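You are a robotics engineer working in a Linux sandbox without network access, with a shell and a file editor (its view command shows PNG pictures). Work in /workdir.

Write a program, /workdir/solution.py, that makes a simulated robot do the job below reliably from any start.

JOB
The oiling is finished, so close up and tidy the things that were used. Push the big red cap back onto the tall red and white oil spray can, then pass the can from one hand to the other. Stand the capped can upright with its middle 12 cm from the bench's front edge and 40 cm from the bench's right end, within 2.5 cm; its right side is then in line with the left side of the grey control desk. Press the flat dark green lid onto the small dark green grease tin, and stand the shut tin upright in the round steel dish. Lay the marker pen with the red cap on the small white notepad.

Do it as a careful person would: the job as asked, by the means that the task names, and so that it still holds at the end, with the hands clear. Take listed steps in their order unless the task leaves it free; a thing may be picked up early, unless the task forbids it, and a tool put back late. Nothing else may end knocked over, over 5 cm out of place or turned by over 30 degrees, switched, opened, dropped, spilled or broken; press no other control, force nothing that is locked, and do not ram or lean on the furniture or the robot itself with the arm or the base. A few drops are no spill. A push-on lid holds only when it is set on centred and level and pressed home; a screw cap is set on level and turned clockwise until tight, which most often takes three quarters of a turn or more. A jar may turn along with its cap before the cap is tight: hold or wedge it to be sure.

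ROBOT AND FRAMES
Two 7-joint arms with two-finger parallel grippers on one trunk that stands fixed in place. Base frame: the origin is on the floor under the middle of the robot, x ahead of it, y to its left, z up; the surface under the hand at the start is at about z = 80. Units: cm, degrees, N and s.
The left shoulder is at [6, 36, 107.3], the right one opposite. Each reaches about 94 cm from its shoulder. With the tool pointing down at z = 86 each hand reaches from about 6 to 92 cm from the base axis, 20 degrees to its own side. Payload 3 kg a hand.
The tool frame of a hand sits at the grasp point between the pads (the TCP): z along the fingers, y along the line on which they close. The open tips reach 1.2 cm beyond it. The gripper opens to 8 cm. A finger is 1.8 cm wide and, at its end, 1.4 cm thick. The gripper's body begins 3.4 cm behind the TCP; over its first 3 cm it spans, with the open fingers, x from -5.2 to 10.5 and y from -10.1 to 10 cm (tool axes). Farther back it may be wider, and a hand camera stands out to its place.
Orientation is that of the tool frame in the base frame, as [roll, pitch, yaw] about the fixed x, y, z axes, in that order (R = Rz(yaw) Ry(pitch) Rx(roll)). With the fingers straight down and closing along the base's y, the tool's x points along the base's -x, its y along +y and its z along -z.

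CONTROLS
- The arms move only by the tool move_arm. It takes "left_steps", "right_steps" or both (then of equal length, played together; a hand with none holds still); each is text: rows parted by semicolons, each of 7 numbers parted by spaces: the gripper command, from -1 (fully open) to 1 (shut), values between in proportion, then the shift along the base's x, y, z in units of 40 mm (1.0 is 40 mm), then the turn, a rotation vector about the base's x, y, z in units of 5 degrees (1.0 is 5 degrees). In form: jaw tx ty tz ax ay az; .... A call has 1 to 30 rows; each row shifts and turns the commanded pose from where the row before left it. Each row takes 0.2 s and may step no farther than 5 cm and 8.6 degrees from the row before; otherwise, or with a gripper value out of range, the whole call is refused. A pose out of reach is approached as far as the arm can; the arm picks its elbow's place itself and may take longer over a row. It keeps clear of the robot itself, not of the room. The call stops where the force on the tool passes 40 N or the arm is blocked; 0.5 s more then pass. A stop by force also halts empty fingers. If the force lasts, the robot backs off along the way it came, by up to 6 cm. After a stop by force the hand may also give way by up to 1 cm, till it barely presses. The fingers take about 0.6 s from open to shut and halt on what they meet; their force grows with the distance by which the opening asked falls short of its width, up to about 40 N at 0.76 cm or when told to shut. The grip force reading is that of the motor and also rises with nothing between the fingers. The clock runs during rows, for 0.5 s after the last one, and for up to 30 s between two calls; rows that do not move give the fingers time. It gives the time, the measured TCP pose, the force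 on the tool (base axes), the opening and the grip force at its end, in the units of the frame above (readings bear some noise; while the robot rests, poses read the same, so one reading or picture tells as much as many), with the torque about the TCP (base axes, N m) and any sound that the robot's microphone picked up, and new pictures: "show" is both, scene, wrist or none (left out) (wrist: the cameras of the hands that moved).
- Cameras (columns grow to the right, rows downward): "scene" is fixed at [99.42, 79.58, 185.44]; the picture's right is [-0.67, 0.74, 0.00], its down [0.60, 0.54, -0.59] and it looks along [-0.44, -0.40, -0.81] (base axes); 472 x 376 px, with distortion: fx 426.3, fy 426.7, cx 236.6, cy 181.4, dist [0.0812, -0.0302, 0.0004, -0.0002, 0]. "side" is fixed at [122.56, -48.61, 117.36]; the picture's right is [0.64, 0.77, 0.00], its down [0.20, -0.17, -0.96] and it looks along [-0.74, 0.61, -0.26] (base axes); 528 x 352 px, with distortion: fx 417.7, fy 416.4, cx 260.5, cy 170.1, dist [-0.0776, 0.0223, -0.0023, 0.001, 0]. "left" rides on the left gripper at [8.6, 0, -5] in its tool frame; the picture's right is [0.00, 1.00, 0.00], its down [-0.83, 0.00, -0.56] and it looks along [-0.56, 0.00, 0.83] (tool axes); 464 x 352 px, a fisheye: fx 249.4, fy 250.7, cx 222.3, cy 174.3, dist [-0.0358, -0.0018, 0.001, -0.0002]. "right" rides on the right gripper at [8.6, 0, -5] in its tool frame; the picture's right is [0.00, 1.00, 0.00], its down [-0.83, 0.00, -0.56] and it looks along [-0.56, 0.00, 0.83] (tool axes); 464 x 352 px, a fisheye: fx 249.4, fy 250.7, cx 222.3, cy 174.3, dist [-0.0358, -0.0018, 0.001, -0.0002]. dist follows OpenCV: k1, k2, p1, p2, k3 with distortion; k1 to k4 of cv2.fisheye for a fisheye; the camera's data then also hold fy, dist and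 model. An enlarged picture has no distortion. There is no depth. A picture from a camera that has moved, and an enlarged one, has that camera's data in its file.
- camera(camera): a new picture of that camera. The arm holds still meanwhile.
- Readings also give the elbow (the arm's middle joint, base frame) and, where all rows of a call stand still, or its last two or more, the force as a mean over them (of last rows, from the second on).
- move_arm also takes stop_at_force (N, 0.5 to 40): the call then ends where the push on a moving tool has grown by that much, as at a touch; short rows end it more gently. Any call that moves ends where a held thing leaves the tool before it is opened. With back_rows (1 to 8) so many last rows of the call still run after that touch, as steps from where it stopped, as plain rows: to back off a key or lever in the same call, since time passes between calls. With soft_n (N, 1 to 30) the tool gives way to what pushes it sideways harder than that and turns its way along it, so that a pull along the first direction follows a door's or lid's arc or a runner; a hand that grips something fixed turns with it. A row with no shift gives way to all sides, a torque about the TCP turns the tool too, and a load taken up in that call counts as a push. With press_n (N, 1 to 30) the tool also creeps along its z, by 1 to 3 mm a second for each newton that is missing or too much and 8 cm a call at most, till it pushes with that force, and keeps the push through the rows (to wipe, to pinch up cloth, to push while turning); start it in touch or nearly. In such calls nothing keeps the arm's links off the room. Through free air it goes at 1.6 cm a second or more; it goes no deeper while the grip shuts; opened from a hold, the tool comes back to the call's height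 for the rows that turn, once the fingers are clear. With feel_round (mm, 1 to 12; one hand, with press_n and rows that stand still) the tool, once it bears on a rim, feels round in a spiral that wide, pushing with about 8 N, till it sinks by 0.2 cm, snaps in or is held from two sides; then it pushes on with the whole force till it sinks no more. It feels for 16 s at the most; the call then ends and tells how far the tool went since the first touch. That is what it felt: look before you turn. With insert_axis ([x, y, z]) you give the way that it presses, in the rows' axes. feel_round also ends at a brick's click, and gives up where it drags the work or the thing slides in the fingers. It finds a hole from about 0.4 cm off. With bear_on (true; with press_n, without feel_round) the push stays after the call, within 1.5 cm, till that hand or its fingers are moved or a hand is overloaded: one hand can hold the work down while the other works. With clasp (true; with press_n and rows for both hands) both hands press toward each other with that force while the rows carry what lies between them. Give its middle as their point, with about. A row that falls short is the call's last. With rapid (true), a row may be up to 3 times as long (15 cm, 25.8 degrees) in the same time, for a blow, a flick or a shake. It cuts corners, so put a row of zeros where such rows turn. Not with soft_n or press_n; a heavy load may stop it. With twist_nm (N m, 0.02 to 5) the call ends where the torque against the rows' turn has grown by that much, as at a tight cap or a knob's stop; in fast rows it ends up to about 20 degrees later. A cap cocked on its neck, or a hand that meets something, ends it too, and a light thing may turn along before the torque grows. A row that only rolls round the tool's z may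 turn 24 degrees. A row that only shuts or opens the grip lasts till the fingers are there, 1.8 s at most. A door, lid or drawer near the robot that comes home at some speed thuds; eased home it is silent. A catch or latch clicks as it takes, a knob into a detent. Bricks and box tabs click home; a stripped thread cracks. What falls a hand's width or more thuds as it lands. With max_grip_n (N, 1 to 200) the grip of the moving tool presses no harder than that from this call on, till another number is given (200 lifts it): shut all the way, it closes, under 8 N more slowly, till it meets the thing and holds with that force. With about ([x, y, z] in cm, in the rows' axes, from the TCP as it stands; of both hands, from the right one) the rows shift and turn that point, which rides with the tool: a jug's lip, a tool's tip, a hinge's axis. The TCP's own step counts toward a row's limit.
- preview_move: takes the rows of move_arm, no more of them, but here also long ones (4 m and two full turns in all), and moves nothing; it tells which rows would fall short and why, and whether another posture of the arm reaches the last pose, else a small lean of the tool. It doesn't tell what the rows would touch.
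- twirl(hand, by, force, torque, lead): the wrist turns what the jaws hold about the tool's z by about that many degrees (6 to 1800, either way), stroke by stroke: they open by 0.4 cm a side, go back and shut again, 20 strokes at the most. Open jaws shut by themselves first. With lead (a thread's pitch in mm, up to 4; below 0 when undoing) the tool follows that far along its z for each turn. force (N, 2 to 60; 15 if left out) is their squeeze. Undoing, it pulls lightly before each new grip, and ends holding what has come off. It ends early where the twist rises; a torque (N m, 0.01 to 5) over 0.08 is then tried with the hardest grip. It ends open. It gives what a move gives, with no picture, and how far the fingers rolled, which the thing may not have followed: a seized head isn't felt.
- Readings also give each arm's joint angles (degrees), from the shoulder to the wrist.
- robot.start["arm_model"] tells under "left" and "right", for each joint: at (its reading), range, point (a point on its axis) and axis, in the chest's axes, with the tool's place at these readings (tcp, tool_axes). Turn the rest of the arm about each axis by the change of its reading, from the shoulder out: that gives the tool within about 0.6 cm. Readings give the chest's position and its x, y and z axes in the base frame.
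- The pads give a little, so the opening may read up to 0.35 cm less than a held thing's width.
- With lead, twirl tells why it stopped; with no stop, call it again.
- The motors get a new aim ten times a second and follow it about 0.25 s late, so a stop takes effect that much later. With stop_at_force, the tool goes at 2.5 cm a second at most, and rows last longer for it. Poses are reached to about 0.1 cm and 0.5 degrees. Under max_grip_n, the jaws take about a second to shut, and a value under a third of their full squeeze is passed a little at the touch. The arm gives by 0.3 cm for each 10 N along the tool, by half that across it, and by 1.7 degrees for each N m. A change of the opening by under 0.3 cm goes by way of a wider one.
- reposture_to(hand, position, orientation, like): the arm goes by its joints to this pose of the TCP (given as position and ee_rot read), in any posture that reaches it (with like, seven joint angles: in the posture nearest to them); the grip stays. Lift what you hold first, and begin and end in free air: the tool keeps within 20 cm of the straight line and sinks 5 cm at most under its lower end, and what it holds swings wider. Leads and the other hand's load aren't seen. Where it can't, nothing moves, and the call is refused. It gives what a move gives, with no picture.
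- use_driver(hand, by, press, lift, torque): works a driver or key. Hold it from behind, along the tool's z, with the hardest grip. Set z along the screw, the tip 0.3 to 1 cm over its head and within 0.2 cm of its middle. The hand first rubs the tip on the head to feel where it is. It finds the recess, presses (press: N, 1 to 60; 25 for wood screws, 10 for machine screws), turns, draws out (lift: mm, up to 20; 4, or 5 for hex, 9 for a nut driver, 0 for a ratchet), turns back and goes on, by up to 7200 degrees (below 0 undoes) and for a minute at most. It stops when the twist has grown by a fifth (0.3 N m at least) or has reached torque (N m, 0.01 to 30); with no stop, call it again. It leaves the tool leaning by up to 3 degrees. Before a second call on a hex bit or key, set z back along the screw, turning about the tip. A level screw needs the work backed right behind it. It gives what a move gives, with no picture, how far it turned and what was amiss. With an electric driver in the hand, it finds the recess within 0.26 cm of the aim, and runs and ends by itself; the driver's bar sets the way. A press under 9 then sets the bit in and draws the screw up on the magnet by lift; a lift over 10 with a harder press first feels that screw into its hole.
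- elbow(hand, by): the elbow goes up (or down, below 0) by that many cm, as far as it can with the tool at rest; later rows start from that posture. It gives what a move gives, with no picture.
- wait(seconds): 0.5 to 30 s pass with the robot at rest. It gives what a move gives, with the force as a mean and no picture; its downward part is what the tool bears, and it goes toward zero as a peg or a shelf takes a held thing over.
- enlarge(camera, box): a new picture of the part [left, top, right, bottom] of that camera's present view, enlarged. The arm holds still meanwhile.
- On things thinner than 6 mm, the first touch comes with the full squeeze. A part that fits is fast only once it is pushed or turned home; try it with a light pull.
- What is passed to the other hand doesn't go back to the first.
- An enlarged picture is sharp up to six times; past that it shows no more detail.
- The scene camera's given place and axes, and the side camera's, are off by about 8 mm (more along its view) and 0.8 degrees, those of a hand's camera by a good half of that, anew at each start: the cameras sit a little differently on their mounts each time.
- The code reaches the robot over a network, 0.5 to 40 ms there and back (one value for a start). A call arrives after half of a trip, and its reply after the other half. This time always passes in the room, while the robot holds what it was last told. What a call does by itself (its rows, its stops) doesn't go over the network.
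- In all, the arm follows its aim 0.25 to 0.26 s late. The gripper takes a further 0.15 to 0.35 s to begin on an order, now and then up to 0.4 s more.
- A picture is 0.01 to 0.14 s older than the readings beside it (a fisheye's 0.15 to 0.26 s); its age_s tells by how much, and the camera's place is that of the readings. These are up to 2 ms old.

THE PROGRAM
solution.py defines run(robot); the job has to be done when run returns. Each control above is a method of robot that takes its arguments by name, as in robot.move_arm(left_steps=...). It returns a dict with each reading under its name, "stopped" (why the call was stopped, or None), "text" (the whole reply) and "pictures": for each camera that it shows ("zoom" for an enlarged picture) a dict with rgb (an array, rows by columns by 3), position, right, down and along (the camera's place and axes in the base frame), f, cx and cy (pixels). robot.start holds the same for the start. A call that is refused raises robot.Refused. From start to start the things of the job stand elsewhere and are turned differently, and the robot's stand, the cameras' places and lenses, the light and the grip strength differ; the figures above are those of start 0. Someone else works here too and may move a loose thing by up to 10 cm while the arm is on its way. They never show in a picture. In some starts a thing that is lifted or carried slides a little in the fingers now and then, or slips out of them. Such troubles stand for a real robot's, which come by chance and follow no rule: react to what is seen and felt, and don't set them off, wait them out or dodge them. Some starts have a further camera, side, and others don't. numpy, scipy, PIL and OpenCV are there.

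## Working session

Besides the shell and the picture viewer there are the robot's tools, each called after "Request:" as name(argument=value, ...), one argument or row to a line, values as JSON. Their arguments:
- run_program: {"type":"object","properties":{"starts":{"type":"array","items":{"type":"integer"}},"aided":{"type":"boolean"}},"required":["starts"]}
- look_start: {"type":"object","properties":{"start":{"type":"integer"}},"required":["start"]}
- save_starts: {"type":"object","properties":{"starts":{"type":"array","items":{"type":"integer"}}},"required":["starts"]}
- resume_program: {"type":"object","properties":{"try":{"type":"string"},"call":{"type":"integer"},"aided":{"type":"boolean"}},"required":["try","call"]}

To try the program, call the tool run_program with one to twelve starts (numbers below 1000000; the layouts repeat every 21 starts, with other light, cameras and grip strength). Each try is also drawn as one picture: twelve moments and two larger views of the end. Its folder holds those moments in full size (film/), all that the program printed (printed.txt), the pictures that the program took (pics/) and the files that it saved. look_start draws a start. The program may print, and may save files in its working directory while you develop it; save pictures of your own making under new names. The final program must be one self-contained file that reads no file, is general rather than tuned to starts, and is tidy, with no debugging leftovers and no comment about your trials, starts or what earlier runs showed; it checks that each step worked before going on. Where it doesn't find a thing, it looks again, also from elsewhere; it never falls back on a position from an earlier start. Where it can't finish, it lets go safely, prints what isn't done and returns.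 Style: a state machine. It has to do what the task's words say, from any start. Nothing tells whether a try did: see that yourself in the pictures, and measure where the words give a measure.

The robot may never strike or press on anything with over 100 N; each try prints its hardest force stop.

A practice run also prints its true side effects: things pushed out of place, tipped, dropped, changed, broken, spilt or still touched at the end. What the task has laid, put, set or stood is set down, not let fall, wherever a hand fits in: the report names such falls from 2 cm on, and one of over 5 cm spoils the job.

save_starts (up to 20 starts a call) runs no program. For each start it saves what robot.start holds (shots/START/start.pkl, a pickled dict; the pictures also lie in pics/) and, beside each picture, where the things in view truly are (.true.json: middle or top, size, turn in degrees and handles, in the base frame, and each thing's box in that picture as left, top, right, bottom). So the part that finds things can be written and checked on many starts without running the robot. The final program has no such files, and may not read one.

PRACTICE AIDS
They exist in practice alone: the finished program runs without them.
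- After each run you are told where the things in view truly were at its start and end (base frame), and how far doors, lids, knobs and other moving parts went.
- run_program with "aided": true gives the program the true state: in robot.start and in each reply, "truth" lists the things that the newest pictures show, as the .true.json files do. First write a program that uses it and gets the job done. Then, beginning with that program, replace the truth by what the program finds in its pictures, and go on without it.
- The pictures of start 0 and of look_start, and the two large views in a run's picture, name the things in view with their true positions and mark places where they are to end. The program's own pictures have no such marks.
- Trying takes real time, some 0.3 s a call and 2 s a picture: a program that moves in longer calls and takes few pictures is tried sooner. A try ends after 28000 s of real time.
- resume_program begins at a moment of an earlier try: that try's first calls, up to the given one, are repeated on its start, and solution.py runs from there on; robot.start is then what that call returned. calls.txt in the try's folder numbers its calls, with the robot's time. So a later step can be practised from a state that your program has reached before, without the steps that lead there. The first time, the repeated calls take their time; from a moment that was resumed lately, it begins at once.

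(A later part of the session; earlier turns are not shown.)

```bash
cd /workdir && ls && wc -l src/*.py && cat build.sh && ls dev dev/old && ls runs 2>/dev/null | tail -5
```

```text
build.sh
dev
pics
runs
shots
solution.py
src
start0
   64 src/a_head.py
  165 src/b_world.py
  231 src/c_arm.py
  266 src/d_plan.py
  145 src/e_view.py
  247 src/f_find.py
  265 src/g_place.py
  358 src/h_job.py
 1741 total
#!/bin/bash
cd /workdir; cat src/*.py $1 > solution.py; python3 -c "import ast;ast.parse(open('solution.py').read())"
dev:
R.pkl
a.png
armfit.py
b.png
ba.py
base.py
canfit.py
capfit.py
crop.py
cstat.py
dl.py
ed.py
evalfind.py
evclose.py
evround.py
exp1.py
fingfit.py
flip.py
hook.py
hook_aided.py
inject.py
inject2.py
inject3.py
kin.py
label.pkl
label.py
label2.py
lay.py
layouts.pkl
layouts.py
lg.py
m2.py
mc.py
mkres.py
mont.py
offl.py
old
perch.py
perch2.py
pv.py
res.py
rp.py
sim.py
sub.py
t1.py
t2.py
t3.py
tab.py
tr.sh
unused.py
vl.py

dev/old:
solution_013.py
solution_v7_plain.py
src1
src2
src3
src4
src5
src6
src7
src7b
src8
043_start12
043_start17
043_start19
043_start3
043_start8
```

```bash
cd /workdir && cat src/a_head.py src/b_world.py src/c_arm.py
```

```text
"""Caps the oil can, passes it on and stands it; shuts the grease tin and
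stands it in the dish; lays the marker pen on the notepad.

Lengths are in cm, angles in degrees, forces in N.  A pose of a hand is
[x, y, z, yaw, pitch]: at yaw 0 and pitch 0 the fingers point down and close
along the base's y; pitch turns the hand about the closing line, which thus
always stays level.
"""
import math
from dataclasses import dataclass, replace

import cv2
import numpy as np
from scipy.spatial.transform import Rotation

BENCH = 80.0                    # height of the bench top
CAN_PLACE = (12.0, 40.0)        # from the bench's front edge and right end
WORK_DEPTH = 28.0               # the equipment begins this far from the front edge
WORK_LENGTH = 105.0
UP = np.array([0.0, 0.0, 1.0])
CAMERA_PLACE = np.array([8.6, 0.0, -5.03])      # in the tool frame
CAMERA_LOOK = np.array([-0.562, 0.0, 0.827])


class Setback(Exception):
    """A step did not work; the job goes on from a new look at the bench."""


def heading(yaw):
    """The level unit vector of that yaw."""
    return np.array([math.cos(math.radians(yaw)), math.sin(math.radians(yaw)), 0.0])


def wrapped(angle, period=360.0):
    return (angle + period / 2) % period - period / 2


def unit(v):
    return v / (np.linalg.norm(v, axis=-1, keepdims=True) + 1e-12)


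def ramp(value, low, high):
    return np.clip((value - low) / (high - low), 0, 1)


def tool_axes(poses):
    turn = Rotation.from_euler("yz", np.asarray(poses)[..., [4, 3]], degrees=True)
    return turn.as_matrix() @ np.diag([-1.0, 1.0, -1.0])


def raised(pose, by):
    return pose + [0.0, 0.0, by, 0.0, 0.0]


def at_height(pose, z):
    return raised(pose, z - pose[2])


def retreat(poses):
    """Where an open hand goes to leave a thing: back along its fingers and, if it lies on its side, on and up."""
    back = -tool_axes(poses)[..., 2] @ np.eye(3, 5)
    return raised(poses + 7 * back, 0.5), raised(poses + 15 * back, 14.5)


# --------------------------------------------------------------- the things

@dataclass(frozen=True)
class Solid:
    """An upright prism whose plan is a rectangle with a rounded border; a hollow one is a bowl."""
    x: float
    y: float
    yaw: float
    half_length: float
    half_width: float
    border: float
    top: float
    hollow: bool = False

    def distance(self, points):
        c, s, _ = heading(self.yaw)
        dx, dy = points[..., 0] - self.x, points[..., 1] - self.y
        u = np.abs(c * dx + s * dy) - self.half_length
        v = np.abs(c * dy - s * dx) - self.half_width
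        aside = outside(u, v) - self.border
        if self.hollow:
            aside = np.maximum(aside, -aside - 0.3 - DISH_FLARE * np.maximum(self.top - points[..., 2], 0))
        return outside(aside, points[..., 2] - self.top)


def outside(a, b):
    """Signed distance from the quadrant a < 0, b < 0."""
    return np.hypot(np.maximum(a, 0), np.maximum(b, 0)) + np.minimum(np.maximum(a, b), 0)


@dataclass(frozen=True)
class Kind:
    radius: float
    length: float               # along its axis
    grip: float = 0.0           # how far over its foot it is picked up when it stands upright

    @property
    def squat(self):
        return self.length < 4 * self.radius

    @property
    def turn_grip(self):
        """How far from its foot it is held to be stood up."""
        return self.length - 1.0 if self.squat else 9.5


KINDS = {
    "can": Kind(3.3, 16.2), "capped can": Kind(3.3, 17.6, 15.2), "cap": Kind(3.3, 4.55, 2.1),
    "tin": Kind(2.25, 5.0, 2.6), "shut tin": Kind(2.35, 5.25, 4.8), "lid": Kind(2.35, 0.9, 1.38),
    "pen": Kind(0.9, 13.5), "dish": Kind(7.5, 4.2), "pad": Kind(3.8, 12.7),
}
PAD_THICKNESS = 0.8
DISH_FLOOR = 1.4
DISH_FLARE = 0.43               # how its wall leans outward


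@dataclass(frozen=True)
class Thing:
    """Where a thing is: its middle, what it rests on, and how it is turned.  Lying, its top points along yaw."""
    kind: str
    x: float
    y: float
    yaw: float = 0.0
    lying: bool = False
    upturned: bool = False
    floor: float = BENCH

    @property
    def size(self):
        return KINDS[self.kind]

    @property
    def xy(self):
        return np.array([self.x, self.y])

    @property
    def height(self):
        if self.kind == "pad":
            return PAD_THICKNESS
        return 2 * self.size.radius if self.lying else self.size.length

    @property
    def grip(self):
        """How far over its floor the TCP holds it."""
        if self.lying:
            return self.size.radius + 0.65
        return self.size.length - 1.2 if self.upturned else self.size.grip

    @property
    def toppled(self):
        return self.upturned or (self.lying and self.kind not in ("pen", "pad"))

    @property
    def perched(self):
        """Whether it is a cap or lid that rests on its base."""
        return self.kind in ("cap", "lid") and self.floor > BENCH + 3

    def at(self, xy, **changes):
        return replace(self, x=float(xy[0]), y=float(xy[1]), **changes)

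    def gap(self, xy):
        return float(np.linalg.norm(self.xy - np.asarray(xy)[:2]))

    def is_like(self, other):
        """Whether it rests as the other does, and about there."""
        return (self.lying, self.upturned) == (other.lying, other.upturned) and self.gap(other.xy) < 1.2

    def turn_from(self, other):
        """By how much it lies turned against the other, whichever way round."""
        return wrapped(self.yaw - other.yaw, 180) if self.lying else 0.0

    def pointing_as(self, known):
        """The ends of a squat thing look alike, so one that still lies there is taken to point as it did."""
        if self.size.squat and self.lying and known.lying and self.gap(known.xy) < 4:
            return replace(self, yaw=known.yaw + self.turn_from(known))
        return self

    def solid(self):
        top, radius = self.floor + self.height, self.size.radius
        if self.lying:
            return Solid(self.x, self.y, self.yaw, self.size.length / 2, radius, 0.0, top)
        return Solid(self.x, self.y, 0.0, 0.0, 0.0, radius, top, self.kind == "dish")

    def footprint(self, margin=0.0):
        """Points round its foot."""
        solid = self.solid()
        along, across = heading(solid.yaw), heading(solid.yaw + 90)
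        turn = np.linspace(0, 2 * np.pi, 24, endpoint=False)[:, None]
        c, s = np.cos(turn), np.sin(turn)
        u = np.clip(1.42 * c, -1, 1) * solid.half_length + c * (solid.border + margin)
        v = np.clip(1.42 * s, -1, 1) * solid.half_width + s * (solid.border + margin)
        return np.array([self.x, self.y, self.floor]) + u * along + v * across

    def hull(self, margin):
        foot = self.footprint(margin)
        return np.vstack([foot - margin * UP, foot + (self.height + margin) * UP])


@dataclass(frozen=True)
class Bench:
    """The front right corner of the bench, and the way that leads inward from its front edge."""
    x: float
    y: float
    yaw: float

    def to_base(self, depth, length):
        return (np.array([self.x, self.y]) + np.multiply.outer(depth, heading(self.yaw)[:2])
                + np.multiply.outer(length, heading(self.yaw + 90)[:2]))

    def to_bench(self, xy):
        offset = np.asarray(xy)[..., :2] - [self.x, self.y]
        return offset @ heading(self.yaw)[:2], offset @ heading(self.yaw + 90)[:2]

    def block(self, depths, lengths, height):
        x, y = self.to_base(np.mean(depths), np.mean(lengths))
        return Solid(x, y, self.yaw, np.ptp(depths) / 2, np.ptp(lengths) / 2, 0.0, BENCH + height)

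    def equipment(self):
        """Bounds of the trays, terminals, cables and machines behind the work area, and of the cabinet beside it."""
        return [self.block((29.5, 80), (-5, 45), 1.8), self.block((35, 80), (-5, 45), 3.4),
                self.block((31, 80), (45, 160), 5.2), self.block((33, 80), (66, 86), 8.5),
                self.block((37, 80), (34, 160), 8.0), self.block((42, 80), (-5, 160), 34.0),
                self.block((26, 90), (-90, -16), 25.0)]


# ----------------------------------------------------------------- the arms

def box_points(xs, ys, zs, step=2.2):
    """Points on the faces of a box, as balls [x, y, z, radius] of no size."""
    ticks = [np.linspace(a, b, math.ceil((b - a) / step) + 1) for a, b in (xs, ys, zs)]
    grid = np.stack(np.meshgrid(*ticks), -1).reshape(-1, 3)
    on_face = ((grid == grid.min(0)) | (grid == grid.max(0))).any(1)
    return np.pad(grid[on_face], ((0, 0), (0, 1)))


HAND_BALLS = np.vstack([
    box_points((-3.2, 3.2), (-10.1, 10.1), (-9.0, -3.4), 2.9),
    box_points((-5.2, -4.2), (-4.0, 4.0), (-9.0, -3.6), 2.9),
    box_points((5.0, 10.5), (-2.5, 2.5), (-8.0, -3.6), 2.9),
    [[0, 0, -back, 5.0] for back in (12, 16, 20, 23)],
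    [[-4.6, side, -13, 2.6] for side in (-4.6, 4.6)],
])
FOREARM_BALLS = np.array([      # inward along the wrist's hinge, back toward the elbow, radius
    [-2, 0, 5.4], [1.5, 0, 5.4], [5.5, 0, 5.6], [9, 0, 5.7], [9, 7, 4.5], [7, 15, 5.0], [1, 24, 6.5]])


def finger_balls(opening):
    """The fingers, and their tips once more where they are about to grip."""
    return np.array([[0, side * (opening / 2 + out), z, radius] for side in (-1, 1)
                     for out, z, radius in ((0.7, 0.5, 0.8), (1.0, -1.0, 1.0), (1.5, -2.6, 1.2), (0.0, 0.5, 0.6))])


class Linkage:
    """The kinematics of an arm, for many postures at once."""

    def __init__(self, start, side):
        model, chest = start["arm_model"][side], np.array(start["chest position"])
        frame = np.array(start["chest axes"])
        self.angles = np.radians(model["at"])
        self.limits = np.radians(model["range"])
        self.points = np.array(model["point"]) @ frame + chest
        self.axes = unit(np.array(model["axis"]) @ frame)
        self.tcp = np.array(model["tcp"]) @ frame + chest
        self.tool = (np.array(model["tool_axes"]) @ frame).T

    def forward(self, joints):
        turn, shift = np.tile(np.eye(3), (len(joints), 1, 1)), np.zeros((len(joints), 3))
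        points, axes = [], []
        for point, axis, angle in zip(self.points, self.axes, (joints - self.angles).T):
            points.append(turn @ point + shift)
            axes.append(turn @ axis)
            turn = turn @ Rotation.from_rotvec(angle[:, None] * axis).as_matrix()
            shift = points[-1] - turn @ point
        return turn @ self.tcp + shift, turn @ self.tool, np.stack(points, 1), np.stack(axes, 1)

    def follow(self, joints, poses, rounds):
        """Joint angles that come nearer to the poses, and by how many cm they still miss."""
        wanted = tool_axes(poses)
        for left in range(rounds, -1, -1):
            tcp, tool, points, axes = self.forward(joints)
            twist = Rotation.from_matrix(wanted @ tool.transpose(0, 2, 1)).as_rotvec()
            error = np.hstack([(poses[:, :3] - tcp) / 30, twist])
            if not left:
                return joints, 30 * np.linalg.norm(error, axis=1)
            effect = np.concatenate([np.cross(axes, tcp[:, None] - points) / 30, axes], 2)
            damped = effect.transpose(0, 2, 1) @ effect + 1e-3 * np.eye(6)
            step = (effect @ np.linalg.solve(damped, error[..., None]))[..., 0]
            step /= np.maximum(1, np.abs(step).max(1, keepdims=True) / 0.6)
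            joints = np.clip(joints + step, *self.limits.T)

    def slack(self, joints):
        """Degrees left to the nearest joint stop, or to a stretched elbow."""
        to_stop = np.minimum(joints - self.limits[:, 0], self.limits[:, 1] - joints).min(1)
        return np.minimum(np.degrees(to_stop), np.degrees(joints[:, 3]) - 36)

    def forearm_balls(self, joints, outward):
        _, _, points, axes = self.forward(joints)
        elbow, wrist, hinge = points[:, 3], points[:, 5], -outward * axes[:, 5]
        back = unit(elbow - wrist)
        return wrist[:, None] + FOREARM_BALLS[:, :2] @ np.stack([hinge, back], 1), FOREARM_BALLS[:, 2]


class Arm:
    """One arm: where it is, what it would clear, and how it moves."""

    def __init__(self, robot, side):
        self.robot, self.side = robot, side
        self.outward = 1.0 if side == "left" else -1.0
        self.linkage = Linkage(robot.start, side)
        self.yaws = -self.outward * np.arange(-90.0, 226.0, 15.0)
        self.home = np.array([42.0, self.outward * 46, BENCH + 30, 0.0, 0.0])
        self.camera_shift = np.zeros(3)
        self.opening = 8.0
        self.load = None
        self.snapped = False
        self.missed_aims = []
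        self.pose = np.zeros(5)
        self.read(robot.start)
        self.aim = self.position, self.axes

    def read(self, reply):
        self.position = np.array(reply[self.side + "_position"], float)
        self.axes = Rotation.from_euler("xyz", reply[self.side + "_ee_rot"], degrees=True).as_matrix()
        self.joints = np.radians(reply[self.side + "_joint angles"])
        self.width = reply[self.side + "_gripper_width"]
        self.force = np.array(reply.get(self.side + "_mean force", reply[self.side + "_wrist_force"]))
        self.snapped |= "snap" in str(reply.get("heard"))
        yaw = math.degrees(math.atan2(-self.axes[0, 1], self.axes[1, 1]))
        pitch = math.degrees(math.atan2(self.axes[2, 0], -self.axes[2, 2]))
        self.pose = np.r_[self.position, self.pose[3] + wrapped(yaw - self.pose[3]), pitch]
        return reply

    def survey(self, poses, solids, opening=8.0, load=None):
        """For poses of any shape: the room round the arm, and its joints' slack.  A load needs half the room."""
        flat = poses.reshape(-1, 5)
        joints = np.tile(self.joints, (len(flat), 1))
        for part in (0.2, 0.4, 0.6, 0.8):
            joints, _ = self.linkage.follow(joints, self.pose + part * (flat - self.pose), 1)
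        joints, miss = self.linkage.follow(joints, flat, 5)
        slack = np.where(miss < 0.3, self.linkage.slack(joints), -20 - miss)

        def in_base(points):
            return flat[:, None, :3] + points @ tool_axes(flat).transpose(0, 2, 1)

        balls = np.vstack([HAND_BALLS, finger_balls(opening)])
        forearm, forearm_radii = self.linkage.forearm_balls(joints, self.outward)
        centres, radii = np.hstack([forearm, in_base(balls[:, :3])]), np.r_[forearm_radii, balls[:, 3]]
        body = len(forearm_radii) + len(HAND_BALLS)
        rooms = [(centres[:, :body, 2] - radii[:body]).min(1) - BENCH]
        rooms += [(solid.distance(centres) - radii).min(1) for solid in solids]
        if load:
            foot = in_base(load.foot())
            rooms += [2 * solid.distance(foot).min(1) for solid in solids]
        return np.min(rooms, 0).reshape(poses.shape[:-1]), slack.reshape(poses.shape[:-1])

    def play(self, steps, **options):
        """Plays rows [shift in cm, turn in degrees] from the last aim; returns the last reply."""
        jaw = 1 - self.opening / 4
        rows = [" ".join(f"{v:.5f}" for v in (jaw, *step[:3] / 4, *step[3:] / 5)) for step in steps]
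        for first in range(0, len(rows), 24):           # under half a turn a call, so that the yaw can be followed
            text = "; ".join(rows[first:first + 24])
            reply = self.read(self.robot.move_arm(**{self.side + "_steps": text}, **options))
            if reply["stopped"]:
                break
        position, axes = self.aim
        for step in steps:
            position, axes = position + step[:3], Rotation.from_rotvec(step[3:], degrees=True).as_matrix() @ axes
        self.aim = (self.position, self.axes) if reply["stopped"] or "press_n" in options else (position, axes)
        if self.load and self.width < self.load.width - 1.0:
            lost, self.load = self.load, None
            raise Setback(f"the {lost.name} slipped out of the {self.side} hand")
        return reply

    def rest(self, rows, **options):
        return self.play(np.zeros((rows, 6)), **options)

    def halt(self):
        self.rest(1)
        self.aim = self.position, self.axes

    def steps(self, poses, pace):
        """Rows that lead straight from pose to pose, with a halt at each corner."""
        steps, before, axes = [], np.r_[self.aim[0], self.pose[3:]], self.aim[1]
        lean = Rotation.from_matrix(tool_axes(before) @ axes.T).as_rotvec(degrees=True)
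        if np.linalg.norm(lean) > 1.5:
            count = math.ceil(np.linalg.norm(lean) / 7.0)
            steps, axes = [np.r_[0, 0, 0, lean / count]] * count + [np.zeros(6)], tool_axes(before)
        for pose in poses:
            change = pose - before
            if steps and np.abs(change).max() < 0.05:
                continue
            count = math.ceil(max(np.linalg.norm(change[:3]) / pace, np.linalg.norm(change[3:]) / 7.0, 1))
            for after in tool_axes(np.linspace(before, pose, count + 1)[1:]):
                steps.append(np.r_[change[:3] / count, Rotation.from_matrix(after @ axes.T).as_rotvec(degrees=True)])
                axes = after
            steps.append(np.zeros(6))
            before = pose
        return np.array(steps[:-1])

    def error(self, pose):
        turn = Rotation.from_matrix(tool_axes(pose) @ self.axes.T).as_rotvec(degrees=True)
        return np.r_[pose[:3] - self.position, turn]

    def move(self, *poses, pace=4.0):
        """Goes through the poses in free air."""
        for _ in range(3):
            steps = self.steps(poses, min(pace, 2.0) if self.load else pace)
            stopped = self.play(steps)["stopped"]
            error, poses = self.error(poses[-1]), poses[-1:]
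            if stopped or (np.linalg.norm(error[:3]) < 0.4 and np.linalg.norm(error[3:]) < 1.5):
                break
            self.aim = self.position, self.axes
        if stopped or np.linalg.norm(error[:3]) > 3 or np.linalg.norm(error[3:]) > 10:
            self.missed_aims.append(poses[-1])
            raise Setback(f"the {self.side} arm fell short of its aim: {stopped or 'out of reach'}")

    def settle(self, pose, within):
        """Takes out the little by which the arm stays off its aim."""
        for _ in range(4):
            error = self.error(pose)
            if np.linalg.norm(error[:3]) < within and np.linalg.norm(error[3:]) < 0.7:
                break
            self.play([0.7 * error])

    def feel(self, shift, force, pace=0.5):
        """Shifts slowly; tells whether it met something on the way."""
        count = max(1, math.ceil(np.linalg.norm(shift) / pace))
        return bool(self.play(np.tile(np.r_[shift / count, 0, 0, 0], (count, 1)), stop_at_force=force)["stopped"])

    def descend(self, pose):
        """Goes down to the pose, on guard against anything that has been put in the way."""
        self.move(at_height(pose, self.position[2]))
        if self.feel((pose[2] - self.position[2]) * UP, 5.0):
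            self.missed_aims.append(pose)
            raise Setback(f"the {self.side} hand met something on its way down")

    def creep(self, pose, pace, force):
        """Sinks to the pose in short steps, steering onto the plumb line through it, till it meets that force."""
        self.rest(2)
        idle = self.force[2]
        for _ in range(math.ceil((self.position[2] - pose[2]) / pace) + 3):
            error = self.error(pose)
            if self.force[2] > idle + force or error[2] > -0.1:
                break
            self.play([np.r_[0.8 * error[:2], -pace, 0, 0, 0]])

    def lift_elbow(self):
        """Undoes the swing to the side that the elbow takes on, move by move."""
        self.read(self.robot.elbow(hand=self.side, by=20))
        self.aim = self.position, self.axes

    def set_opening(self, opening):
        self.opening = opening
        self.rest(1)
```

```bash
cd /workdir && cat src/d_plan.py src/e_view.py
```

```text
# ----------------------------------------------------------------- planning

GOOD_RATING = 0.6
FAIR_RATING = 0.2
LEAST_RATING = -1.5
SIDE_GRIP = 7.8                 # how far over its foot the can is taken from the side
CARRY_HEIGHT = 0.6              # a load goes low, so that it does not fall far if it slips
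TURN_HEIGHT = 4.0               # how far over the bench a toppled thing is turned
LOOK_DISTANCE = 42.0
PITCHES = np.array([0.0, 8, -8, 16, -16, 26, -26])
BENDS = np.mgrid[-16:17:2.0, -16:17:2.0].reshape(2, -1).T       # to the side, after one and two thirds of a way
TURN_SHARES = ((1 / 3, 2 / 3), (0.0, 0.2), (0.8, 1.0))          # of the hand's turn, by then: evenly, late, early


@dataclass
class Load:
    """What a hand holds: the thing as it was picked up, and the hand's pose then."""
    name: str
    thing: Thing
    pose: np.ndarray
    width: float

    @property
    def offset(self):
        """How far the thing's middle lies ahead of the TCP; across, the fingers centre it."""
        return (self.thing.xy - self.pose[:2]) @ heading(self.pose[3])[:2]

    def carried(self, pose):
        """The thing, with the hand at that pose."""
        change = pose - self.pose
        return self.thing.at(pose[:3] + self.offset * heading(pose[3]),
                             yaw=self.thing.yaw + change[3], floor=self.thing.floor + change[2])

    def pose_for(self, target, yaw):
        """The pose of that yaw which puts the thing's middle and foot at the target's."""
        xy = target.xy - self.offset * heading(yaw)[:2]
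        return np.array([*xy, self.pose[2] + target.floor - self.thing.floor, yaw, self.pose[4]])

    @property
    def play(self):
        """How far it could slide down in the fingers and still be held."""
        return self.thing.floor + self.thing.height - self.pose[2] + 1.2

    def foot(self):
        """Points round its foot, slid down as far as it can, in the tool frame."""
        return (self.carried(self.pose).footprint() - self.play * UP - self.pose[:3]) @ tool_axes(self.pose)

    def height_over(self, level):
        """The height of the TCP at which it clears that level, even if it slides."""
        return level + self.thing.height + 1.2


@dataclass
class Transfer:
    rating: float
    arm: Arm
    pick: np.ndarray
    opening: float


def opening_for(thing, spare=2.2):
    return min(8.0, 2 * thing.size.radius + spare)


def rate(room, slack):
    """About the room in cm, less for joints near their stops; an overlap counts double, more than 1 cm for little."""
    rating = np.interp(room, [-50, 0, 1, 3], [-100, 0, 1, 1.5]) - 0.05 * np.clip(14 - slack, 0, None)
    return np.where(slack > 3, rating, -99.0)


def rate_grips(arm, poses, solids, opening):
    """Rates poses by the room there and on the way down."""
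    room, slack = arm.survey(np.stack([poses, raised(poses, 5.0)]), solids, opening)
    rating = rate(room.min(0), slack.min(0)) - 0.001 * np.abs(poses[..., 3] + 25 * arm.outward)
    for aim in arm.missed_aims:
        rating -= 0.7 * (np.linalg.norm((poses - aim) * [1, 1, 0, 0.15, 0], axis=-1) < 5)
    return rating


def grips(thing, yaws, pitches, ahead=0.0):
    """Poses [pitch, yaw] that hold the thing, that far ahead of its middle, with the fingertips just off its floor."""
    tips = 1.2 * np.cos(np.radians(pitches)) + 0.9 * np.abs(np.sin(np.radians(pitches)))
    heights = thing.floor + np.maximum(thing.grip, tips + 0.15)
    return np.array([[[*(thing.xy + ahead * heading(yaw)[:2]), z, yaw, pitch] for yaw in yaws]
                     for z, pitch in zip(heights, pitches)])


def place_yaws(arm, target):
    """Yaws of the hand that put a thing down as target, and what each loses by laying it askew."""
    if not target.lying:
        return arm.yaws, 0.0
    yaws = wrapped(target.yaw, 180) + np.arange(-270.0, 271.0, 15.0)
    return yaws, np.minimum((wrapped(yaws - target.yaw, 180) / 40) ** 2, 1.2)


def swing_cost(turn, pitch):
    """What a turn of the hand loses; a tilted one that turns far swings its wrist out of reach."""
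    return 0.001 * np.abs(turn) + 0.0007 * np.abs(pitch) * np.clip(np.abs(turn) - 120, 0, None)


def plan_transfer(arms, thing, target, solids, place_solids=None, steepest=16):
    """The best hand and grip to take a thing and put it down as target, tilted as before."""
    pitches = PITCHES[np.abs(PITCHES) <= steepest]
    off_centre = 0.5 if thing.size.squat or not thing.lying else 3.5
    ways = [(2.2, 0.0), (1.0, 0.0), (1.0, off_centre), (1.0, -off_centre)]
    put_down, best = {}, None
    for arm in arms:
        yaws, askew = place_yaws(arm, target)
        places = grips(target, yaws, pitches)
        put_down[arm] = yaws, rate_grips(arm, places, place_solids or solids, opening_for(thing, 1.2)) - askew
    for spare, ahead in ways:
        for arm in arms:
            yaws = wrapped(thing.yaw, 180) + np.array([-180.0, 0.0, 180.0]) if thing.lying else arm.yaws
            picks = grips(thing, yaws, pitches, ahead)
            end_yaws, ends = put_down[arm]
            onward = (ends[:, None] - swing_cost(end_yaws - yaws[:, None], pitches[:, None, None])).max(2)
            both = np.array([rate_grips(arm, picks, solids, opening_for(thing, spare)), onward])
            rating = (0.8 * both.min(0) + 0.2 * both.max(0) - 0.025 * np.abs(picks[..., 4])
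                      - 0.25 * (2.2 - spare) - 0.2 * bool(ahead))
            if best is None or rating.max() > best.rating:
                best = Transfer(rating.max(), arm, picks.reshape(-1, 5)[rating.argmax()], opening_for(thing, spare))
        if best.rating > GOOD_RATING:
            break
    return best


def plan_place(arm, target, solids):
    """The best pose in which the arm puts down what it holds as target."""
    yaws, askew = place_yaws(arm, target)
    poses = np.array([arm.load.pose_for(target, yaw) for yaw in yaws])
    rating = rate_grips(arm, poses, solids, opening_for(target, 1.2)) - askew
    if rating.max() < LEAST_RATING:
        arm.missed_aims.append(arm.load.pose)
        raise Setback(f"the {arm.side} hand does not get to the place for the {arm.load.name}")
    return poses[(rating - swing_cost(yaws - arm.pose[3], arm.pose[4])).argmax()]


def plan_side_grip(arm, xy, solids):
    """The rating and pose of the best grip from the side on a can that stands at xy."""
    yaws = np.arange(-130.0, -49.0, 10.0)
    poses = np.array([[[*(xy + back * heading(yaw)[:2]), BENCH + SIDE_GRIP, yaw, 90.0] for yaw in yaws]
                      for back in (0.5, 7.0)])
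    room, slack = arm.survey(poses, solids)
    rating = rate(room.min(0), slack.min(0)) - 0.004 * np.abs(yaws + 90)
    return rating.max(), poses[0, rating.argmax()]


def turning_grips(arm, thing, solids):
    """Poses [pitch, yaw] that hold a toppled thing so that it can be turned over, and their ratings."""
    ahead = thing.size.length / 2 - thing.size.turn_grip if thing.lying else 0.0
    yaws = wrapped(thing.yaw) + np.array([-180.0, 180.0]) if thing.lying else arm.yaws
    picks = grips(thing, yaws, np.array([0.0, -12, -24] if thing.size.squat else [0.0]), ahead)
    return picks, rate_grips(arm, picks, solids, opening_for(thing))


def plan_turn(arms, thing, spots, solids):
    """The best hand and grip to take a toppled thing and turn it over."""
    transfers = []
    for arm in arms:
        for picks, pick_up in zip(*turning_grips(arm, thing, solids)):
            put_down, _, _ = plan_turned_place(arm, thing, picks[0, 4], spots, solids)
            transfers.append(Transfer(min(pick_up.max(), put_down), arm, picks[pick_up.argmax()], opening_for(thing)))
    return max(transfers, key=lambda transfer: transfer.rating)


def plan_turned_place(arm, thing, pitch, spots, solids):
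    """The rating, and the poses before and after the turn, for the best spot to set down a thing taken at that pitch.

    A squat thing needs less than a quarter turn: let go, it settles by itself.  The flat lid has to be turned past
    its edge, and the hand that holds it so does not get right down to the bench.
    """
    if thing.lying:
        turn, height = 65 if thing.size.squat else 90, thing.size.turn_grip
    else:
        turn, height = (114, SIDE_GRIP) if thing.kind == "lid" else (80, thing.size.radius)
    after = np.array([[*spot.xy, BENCH + height, arm.outward * yaw, pitch + turn]
                      for spot in spots for yaw in (70, 90, 110)])
    before = raised(after, TURN_HEIGHT) * [1, 1, 1, 0, 0] + [0, 0, 0, arm.outward * 40, pitch]
    midway = (before + raised(after, TURN_HEIGHT)) / 2
    room, slack = arm.survey(np.stack([before, midway, after, *retreat(after)]), solids)
    rating = rate(room.min(0), slack.min(0)) - 0.01 * np.linalg.norm(after[:, :2] - thing.xy, axis=1)
    return rating.max(), before[rating.argmax()], after[rating.argmax()]


def plan_look(arm, point, solids):
    """A pose whose camera looks down at the point, as steeply as it can; None if there is none."""
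    poses = np.array([[0, 0, 0, yaw, pitch] for yaw in range(-60, 61, 15) for pitch in (26, 18, 10, 0, -10)], float)
    poses[:, :3] = point - tool_axes(poses) @ (CAMERA_PLACE + LOOK_DISTANCE * CAMERA_LOOK)
    room, slack = arm.survey(poses, solids)
    rating = np.where((room > 3) & (slack > 6), poses[:, 4] - 0.2 * np.abs(poses[:, 3]), -np.inf)
    return poses[rating.argmax()] if np.isfinite(rating.max()) else None


def along_way(values):
    """The values at 25 points of a way, from those at its four corners."""
    return np.interp(np.linspace(0, 3, 25), range(4), values)


def bent_paths(start, goal, bends, turn_shares=TURN_SHARES[0]):
    """For each pair of bends, 25 points or poses from the start to the goal; every eighth is a corner."""
    swerve = np.array([along_way([0, *bend, 0]) for bend in bends])
    paths = np.tile(np.linspace(start, goal, 25), (len(bends), 1, 1))
    paths[..., :2] += swerve[..., None] * unit(goal[:2] - start[:2])[::-1] * [-1, 1]
    paths[..., 3:] = start[3:] + along_way([0, *turn_shares, 1])[:, None] * (goal - start)[3:]
    return paths


def path_risks(paths, thing, solids, bench):
    """For each path, its length weighted by how ill the thing would fare if it fell there."""
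    middles = (paths[:, 1:, :2] + paths[:, :-1, :2]) / 2
    feet = np.pad(middles, ((0, 0), (0, 0), (0, 1)), constant_values=BENCH)
    on_things = np.max([ramp(replace(solid, hollow=False).distance(feet) - thing.size.radius, 1.5, 0.8)
                        * min(1.0, (solid.top - BENCH) * max(thing.height, 4) / 20) for solid in solids], 0)
    off_work_area = ramp(np.abs(bench.to_bench(middles)[0] - 16), 10.5, 12.5)
    return ((0.1 + on_things + 5 * off_work_area) * np.linalg.norm(np.diff(paths[..., :2], axis=1), axis=2)).sum(1)


def plan_route(arm, goal, solids, bench):
    """The corners of a way to the goal that clears everything.

    An empty hand goes up, across and down.  A load goes round other things, and rises only where it has to.
    """
    start, load = arm.pose, arm.load
    near = np.linalg.norm((goal - start)[:2]) < 3 and np.abs((goal - start)[3:]).max() < 10
    if load:
        heights = load.height_over(BENCH + CARRY_HEIGHT) + np.r_[0:7:1.0, 7:28:1.5]
    else:
        heights = (max(start[2], goal[2]) if near else BENCH + 21) + np.r_[0:27:2.0]
    if load and not near:
        safest = path_risks(bent_paths(start, goal, BENDS), load.thing, solids, bench).argsort()[:4]
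        bends = np.vstack([[0, 0], BENDS[safest], np.outer([4, -4, 8, -8, 13, -13], [1, 1])])
        timings = TURN_SHARES if abs(goal[3] - start[3]) > 20 else TURN_SHARES[:1]
        paths = np.vstack([bent_paths(start, goal, bends, shares) for shares in timings])
    else:
        paths = np.linspace(start, goal, 25)[None]
    poses = np.repeat(paths[:, None], len(heights), 1)
    poses[..., 2] = heights[:, None]

    def survey(poses):
        return arm.survey(poses, solids, max(arm.opening, arm.width), load)

    room, slack = survey(poses)
    ends, _ = survey(np.array([poses[0, 0, 0], at_height(goal, max(heights[0], goal[2]))]))
    wanted = np.minimum(2.2, np.linspace(*ends.clip(0.6), 25) + np.hanning(25) * 6)
    shortfall = np.maximum.accumulate(np.maximum(wanted - room, 0)[:, ::-1], 1)[:, ::-1] ** 2
    levels = (shortfall + (0.03 if load else 0.005) * heights[:, None]).argmin(1)
    needed = heights[levels]
    if not load:
        return [at_height(pose, max(pose[2], needed.max())) for pose in (start, goal)] + [goal]

    needed[:, [0, -1]] = np.maximum(needed[:, [0, -1]], [start[2], goal[2]])
    stairs = np.minimum(np.maximum.accumulate(needed, 1)[:, 1:], np.maximum.accumulate(needed[:, ::-1], 1)[:, :0:-1])
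    exposure = ((stairs - heights[0] + 1) * np.linalg.norm(np.diff(paths[..., :2], axis=1), axis=2)).sum(1)
    strained = np.take_along_axis(slack, levels[:, None], 1).min((1, 2)) < 3
    roundabout = np.arange(len(paths)) > 0
    best = (np.take_along_axis(shortfall, levels[:, None], 1).max((1, 2)) + 0.003 * exposure + 0.005 * roundabout
            + 0.02 * path_risks(paths, load.thing, solids, bench) + 5 * strained * (1 + roundabout)).argmin()

    corners, before = [], start[2]
    for k, height in enumerate(stairs[best]):
        if abs(height - before) > 0.05 or (k in (8, 16) and roundabout[best]):
            corners += [at_height(paths[best, k], before), at_height(paths[best, k], height)]
        before = height
    return [*corners, at_height(goal, before), goal]


# ----------------------------------------------------------------- pictures

WIDE_BOX = [75, 25, 375, 325]
FINGER_BOX = [90, 200, 355, 351]
CLOSE_BOX = [120, 130, 330, 340]


def climb(score, start, steps, rounds=5):
    """Searches round the start on ever finer grids; returns the best point and its score."""
    best = np.array(start, float)
    grid = np.stack(np.meshgrid(*[np.arange(-2, 3)] * len(best)), -1).reshape(-1, len(best)) * steps
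    for _ in range(rounds):
        scores = score(best + grid)
        best, grid = best + grid[scores.argmax()], grid / 2
    return best, float(scores.max())


def sample(image, pixels, border=cv2.BORDER_REPLICATE):
    """The image's values at pixels of any shape."""
    flat = pixels.reshape(-1, 2).astype(np.float32)
    rows = np.pad(flat, ((0, -len(flat) % 1024), (0, 0))).reshape(-1, 1024, 2)
    values = cv2.remap(image, rows, None, cv2.INTER_LINEAR, borderMode=border).reshape(-1, *image.shape[2:])
    return values[:len(flat)].reshape(pixels.shape[:-1] + image.shape[2:])


def blurred(image, sigma):
    return cv2.GaussianBlur(image, (0, 0), sigma)


def slopes(image):
    return cv2.Sobel(image, -1, 1, 0) / 8, cv2.Sobel(image, -1, 0, 1) / 8


class View:
    """An enlarged picture of a hand's camera."""

    def __init__(self, picture, arm):
        self.arm, self.tcp, self.tool, self.width = arm, arm.position, arm.axes, arm.width
        self.given_place = np.array(picture["position"], float)
        self.axes = np.column_stack([picture["right"], picture["down"], picture["along"]])
        self.f, self.centre = picture["f"], np.array([picture["cx"], picture["cy"]])
        self.rgb = picture["rgb"].astype(np.float32)
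        self.shade = np.log(self.rgb + 30)
        self.open = np.ones(self.rgb.shape[:2], np.float32)
        self.colours, self.edges = {}, {}

    @property
    def eye(self):
        return self.given_place + self.tool @ self.arm.camera_shift

    def project(self, points):
        seen = (points - self.eye) @ self.axes
        return seen[..., :2] / np.maximum(seen[..., 2:], 0.1) * self.f + self.centre

    def trace(self, points, tangents):
        """Pixels of points on lines, the lines' normals there, and the tangents' lengths in pixels."""
        pixels = self.project(points)
        along = (self.project(points + 0.01 * tangents) - pixels) * 100
        return pixels, unit(along[..., ::-1] * [1, -1]), np.linalg.norm(along, axis=-1)

    def hide(self, points):
        """Leaves the part of the picture that the points span out of all searches."""
        hull = cv2.convexHull(np.clip(self.project(points), -2000, 2000).astype(np.int32))
        cv2.fillConvexPoly(self.open, hull, 0.0)

    def hide_fingers(self):
        for side in (-1, 1):
            corners = [[x, side * (self.width / 2 + y), z] for x in (-1.0, 1.0)
                       for y, z in ((-0.1, 1.45), (1.6, 1.45), (-0.1, -3.4), (4.5, -3.4))]
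            self.hide(self.tcp + corners @ self.tool.T)

    def overlooks(self, xy):
        """Whether it looks down on that place steeply enough to tell what is there."""
        return np.linalg.norm(xy - self.eye[:2], axis=-1) < 2 * (self.eye[2] - BENCH)

    def shows(self, pixels):
        return sample(self.open, pixels, cv2.BORDER_CONSTANT)

    def step(self, points, tangents, image):
        """How much the image rises across the lines, to their left as the picture shows them."""
        pixels, normals, _ = self.trace(points, tangents)
        return sample(image, pixels + normals) - sample(image, pixels - normals), pixels

    def edge(self, pixels, normals, sigma):
        """Squared contrast across the normals and along them, at that blur."""
        if sigma not in self.edges:
            dx, dy = slopes(blurred(self.shade, 0.9))
            self.edges[sigma] = blurred(np.dstack([(dx * dx).mean(2), (dx * dy).mean(2), (dy * dy).mean(2)]), sigma)
        xx, xy, yy = np.moveaxis(sample(self.edges[sigma], pixels), -1, 0)
        nx, ny = normals[..., 0], normals[..., 1]
        across = np.maximum(xx * nx * nx + 2 * xy * nx * ny + yy * ny * ny, 0)
        return across, xx + yy - across

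    def read_colours(self, bench, things):
        """Maps how red, green and so on each pixel is, with the bare bench top as the grey."""
        xy = bench.to_base(*np.mgrid[1:WORK_DEPTH - 2, 1:WORK_LENGTH]).reshape(-1, 2)
        points = np.column_stack([xy, np.full(len(xy), BENCH)])
        for thing in things:
            points = points[replace(thing.solid(), hollow=False).distance(points) > 1.5]
        pixels = self.project(points)
        pixels = pixels[self.shows(pixels) > 0.99]
        grey = np.percentile(sample(self.rgb, pixels) if len(pixels) > 15 else self.rgb.reshape(-1, 3), 55, axis=0)
        r, g, b = np.moveaxis(blurred(self.rgb, 1.0) / grey, -1, 0)
        light = (r + g + b) / 3
        red, green, yellow = ((r - g) / (light + 0.1), (g - (r + b) / 2) / (light + 0.1),
                              (np.minimum(r, g) - b) / (light + 0.1))
        grey = ramp(np.abs(red), 0.25, 0.12) * ramp(np.abs(yellow), 0.14, 0.08)
        greenish = ramp(green, 0.45, 0.3) * ramp(red, 0.1, 0.03)
        reddish = ramp(red, 0.12, 0.35) * ramp(yellow, 0.3, 0.15)
        self.colours = {
            "red": reddish,
            "bright red": reddish * ramp(r, 0.6, 0.8),
            "deep red": reddish * ramp(r, 0.85, 0.65),
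            "red band": cv2.dilate(reddish, np.ones((5, 5))),
            "green": greenish * ramp(green, 0.02, 0.055) * ramp(light, 0.95, 0.8),
            "dark": greenish * ramp(green, -0.02, 0.03) * ramp(light, 0.7, 0.5),
            "dark band": cv2.dilate(ramp(light, 0.8, 0.6), np.ones((5, 5))),
            "cream": ramp(yellow, 0.05, 0.12) * ramp(yellow, 0.6, 0.45) * ramp(light, 0.25, 0.5),
            "white": grey * (0.6 * ramp(light, 0.55, 0.8) + 0.4 * ramp(light, 0.98, 1.12)),
            "light": grey * ramp(light, 0.6, 0.78),
            "pale": grey * ramp(light, 0.35, 0.55),
        }


def find_camera_shift(view):
    """By how much the camera sits off its given place, from where it sees the dark finger pads."""
    gap = view.width / 2
    corners = np.array([[0.88, gap, 1.34], [0.88, gap + 0.9, 1.34], [0.88, gap + 0.9, -0.58],
                        [0.88, gap + 0.82, -0.58], [-0.88, gap + 0.82, -0.58], [-0.88, gap, -0.58], [-0.88, gap, 0.2]])
    lines = [(np.linspace(corners[k], corners[k + 1], 10)[2:-2], corners[k + 1] - corners[k]) for k in (0, 1, 3, 4, 5)]
    points = np.vstack([line * [1, side, 1] for line, _ in lines for side in (1, -1)])
    tangents = np.repeat([way * [side, 1, side] for _, way in lines for side in (1, -1)], 6, axis=0)
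    points = view.eye + (points - CAMERA_PLACE) @ view.tool.T
    grey = view.shade.mean(2)

    def score(shifts, image):
        rise, _ = view.step(points - (shifts @ view.tool.T)[:, None], tangents @ view.tool.T, image)
        return rise.mean(1)

    coarse, fine = blurred(grey, 4.0), blurred(grey, 1.2)
    ticks = np.arange(-1.6, 1.61, 0.1)
    shifts = np.stack(np.meshgrid(ticks, ticks, ticks), -1).reshape(-1, 3)
    return climb(lambda shifts: score(shifts, fine), shifts[score(shifts, coarse).argmax()], 0.05)
```

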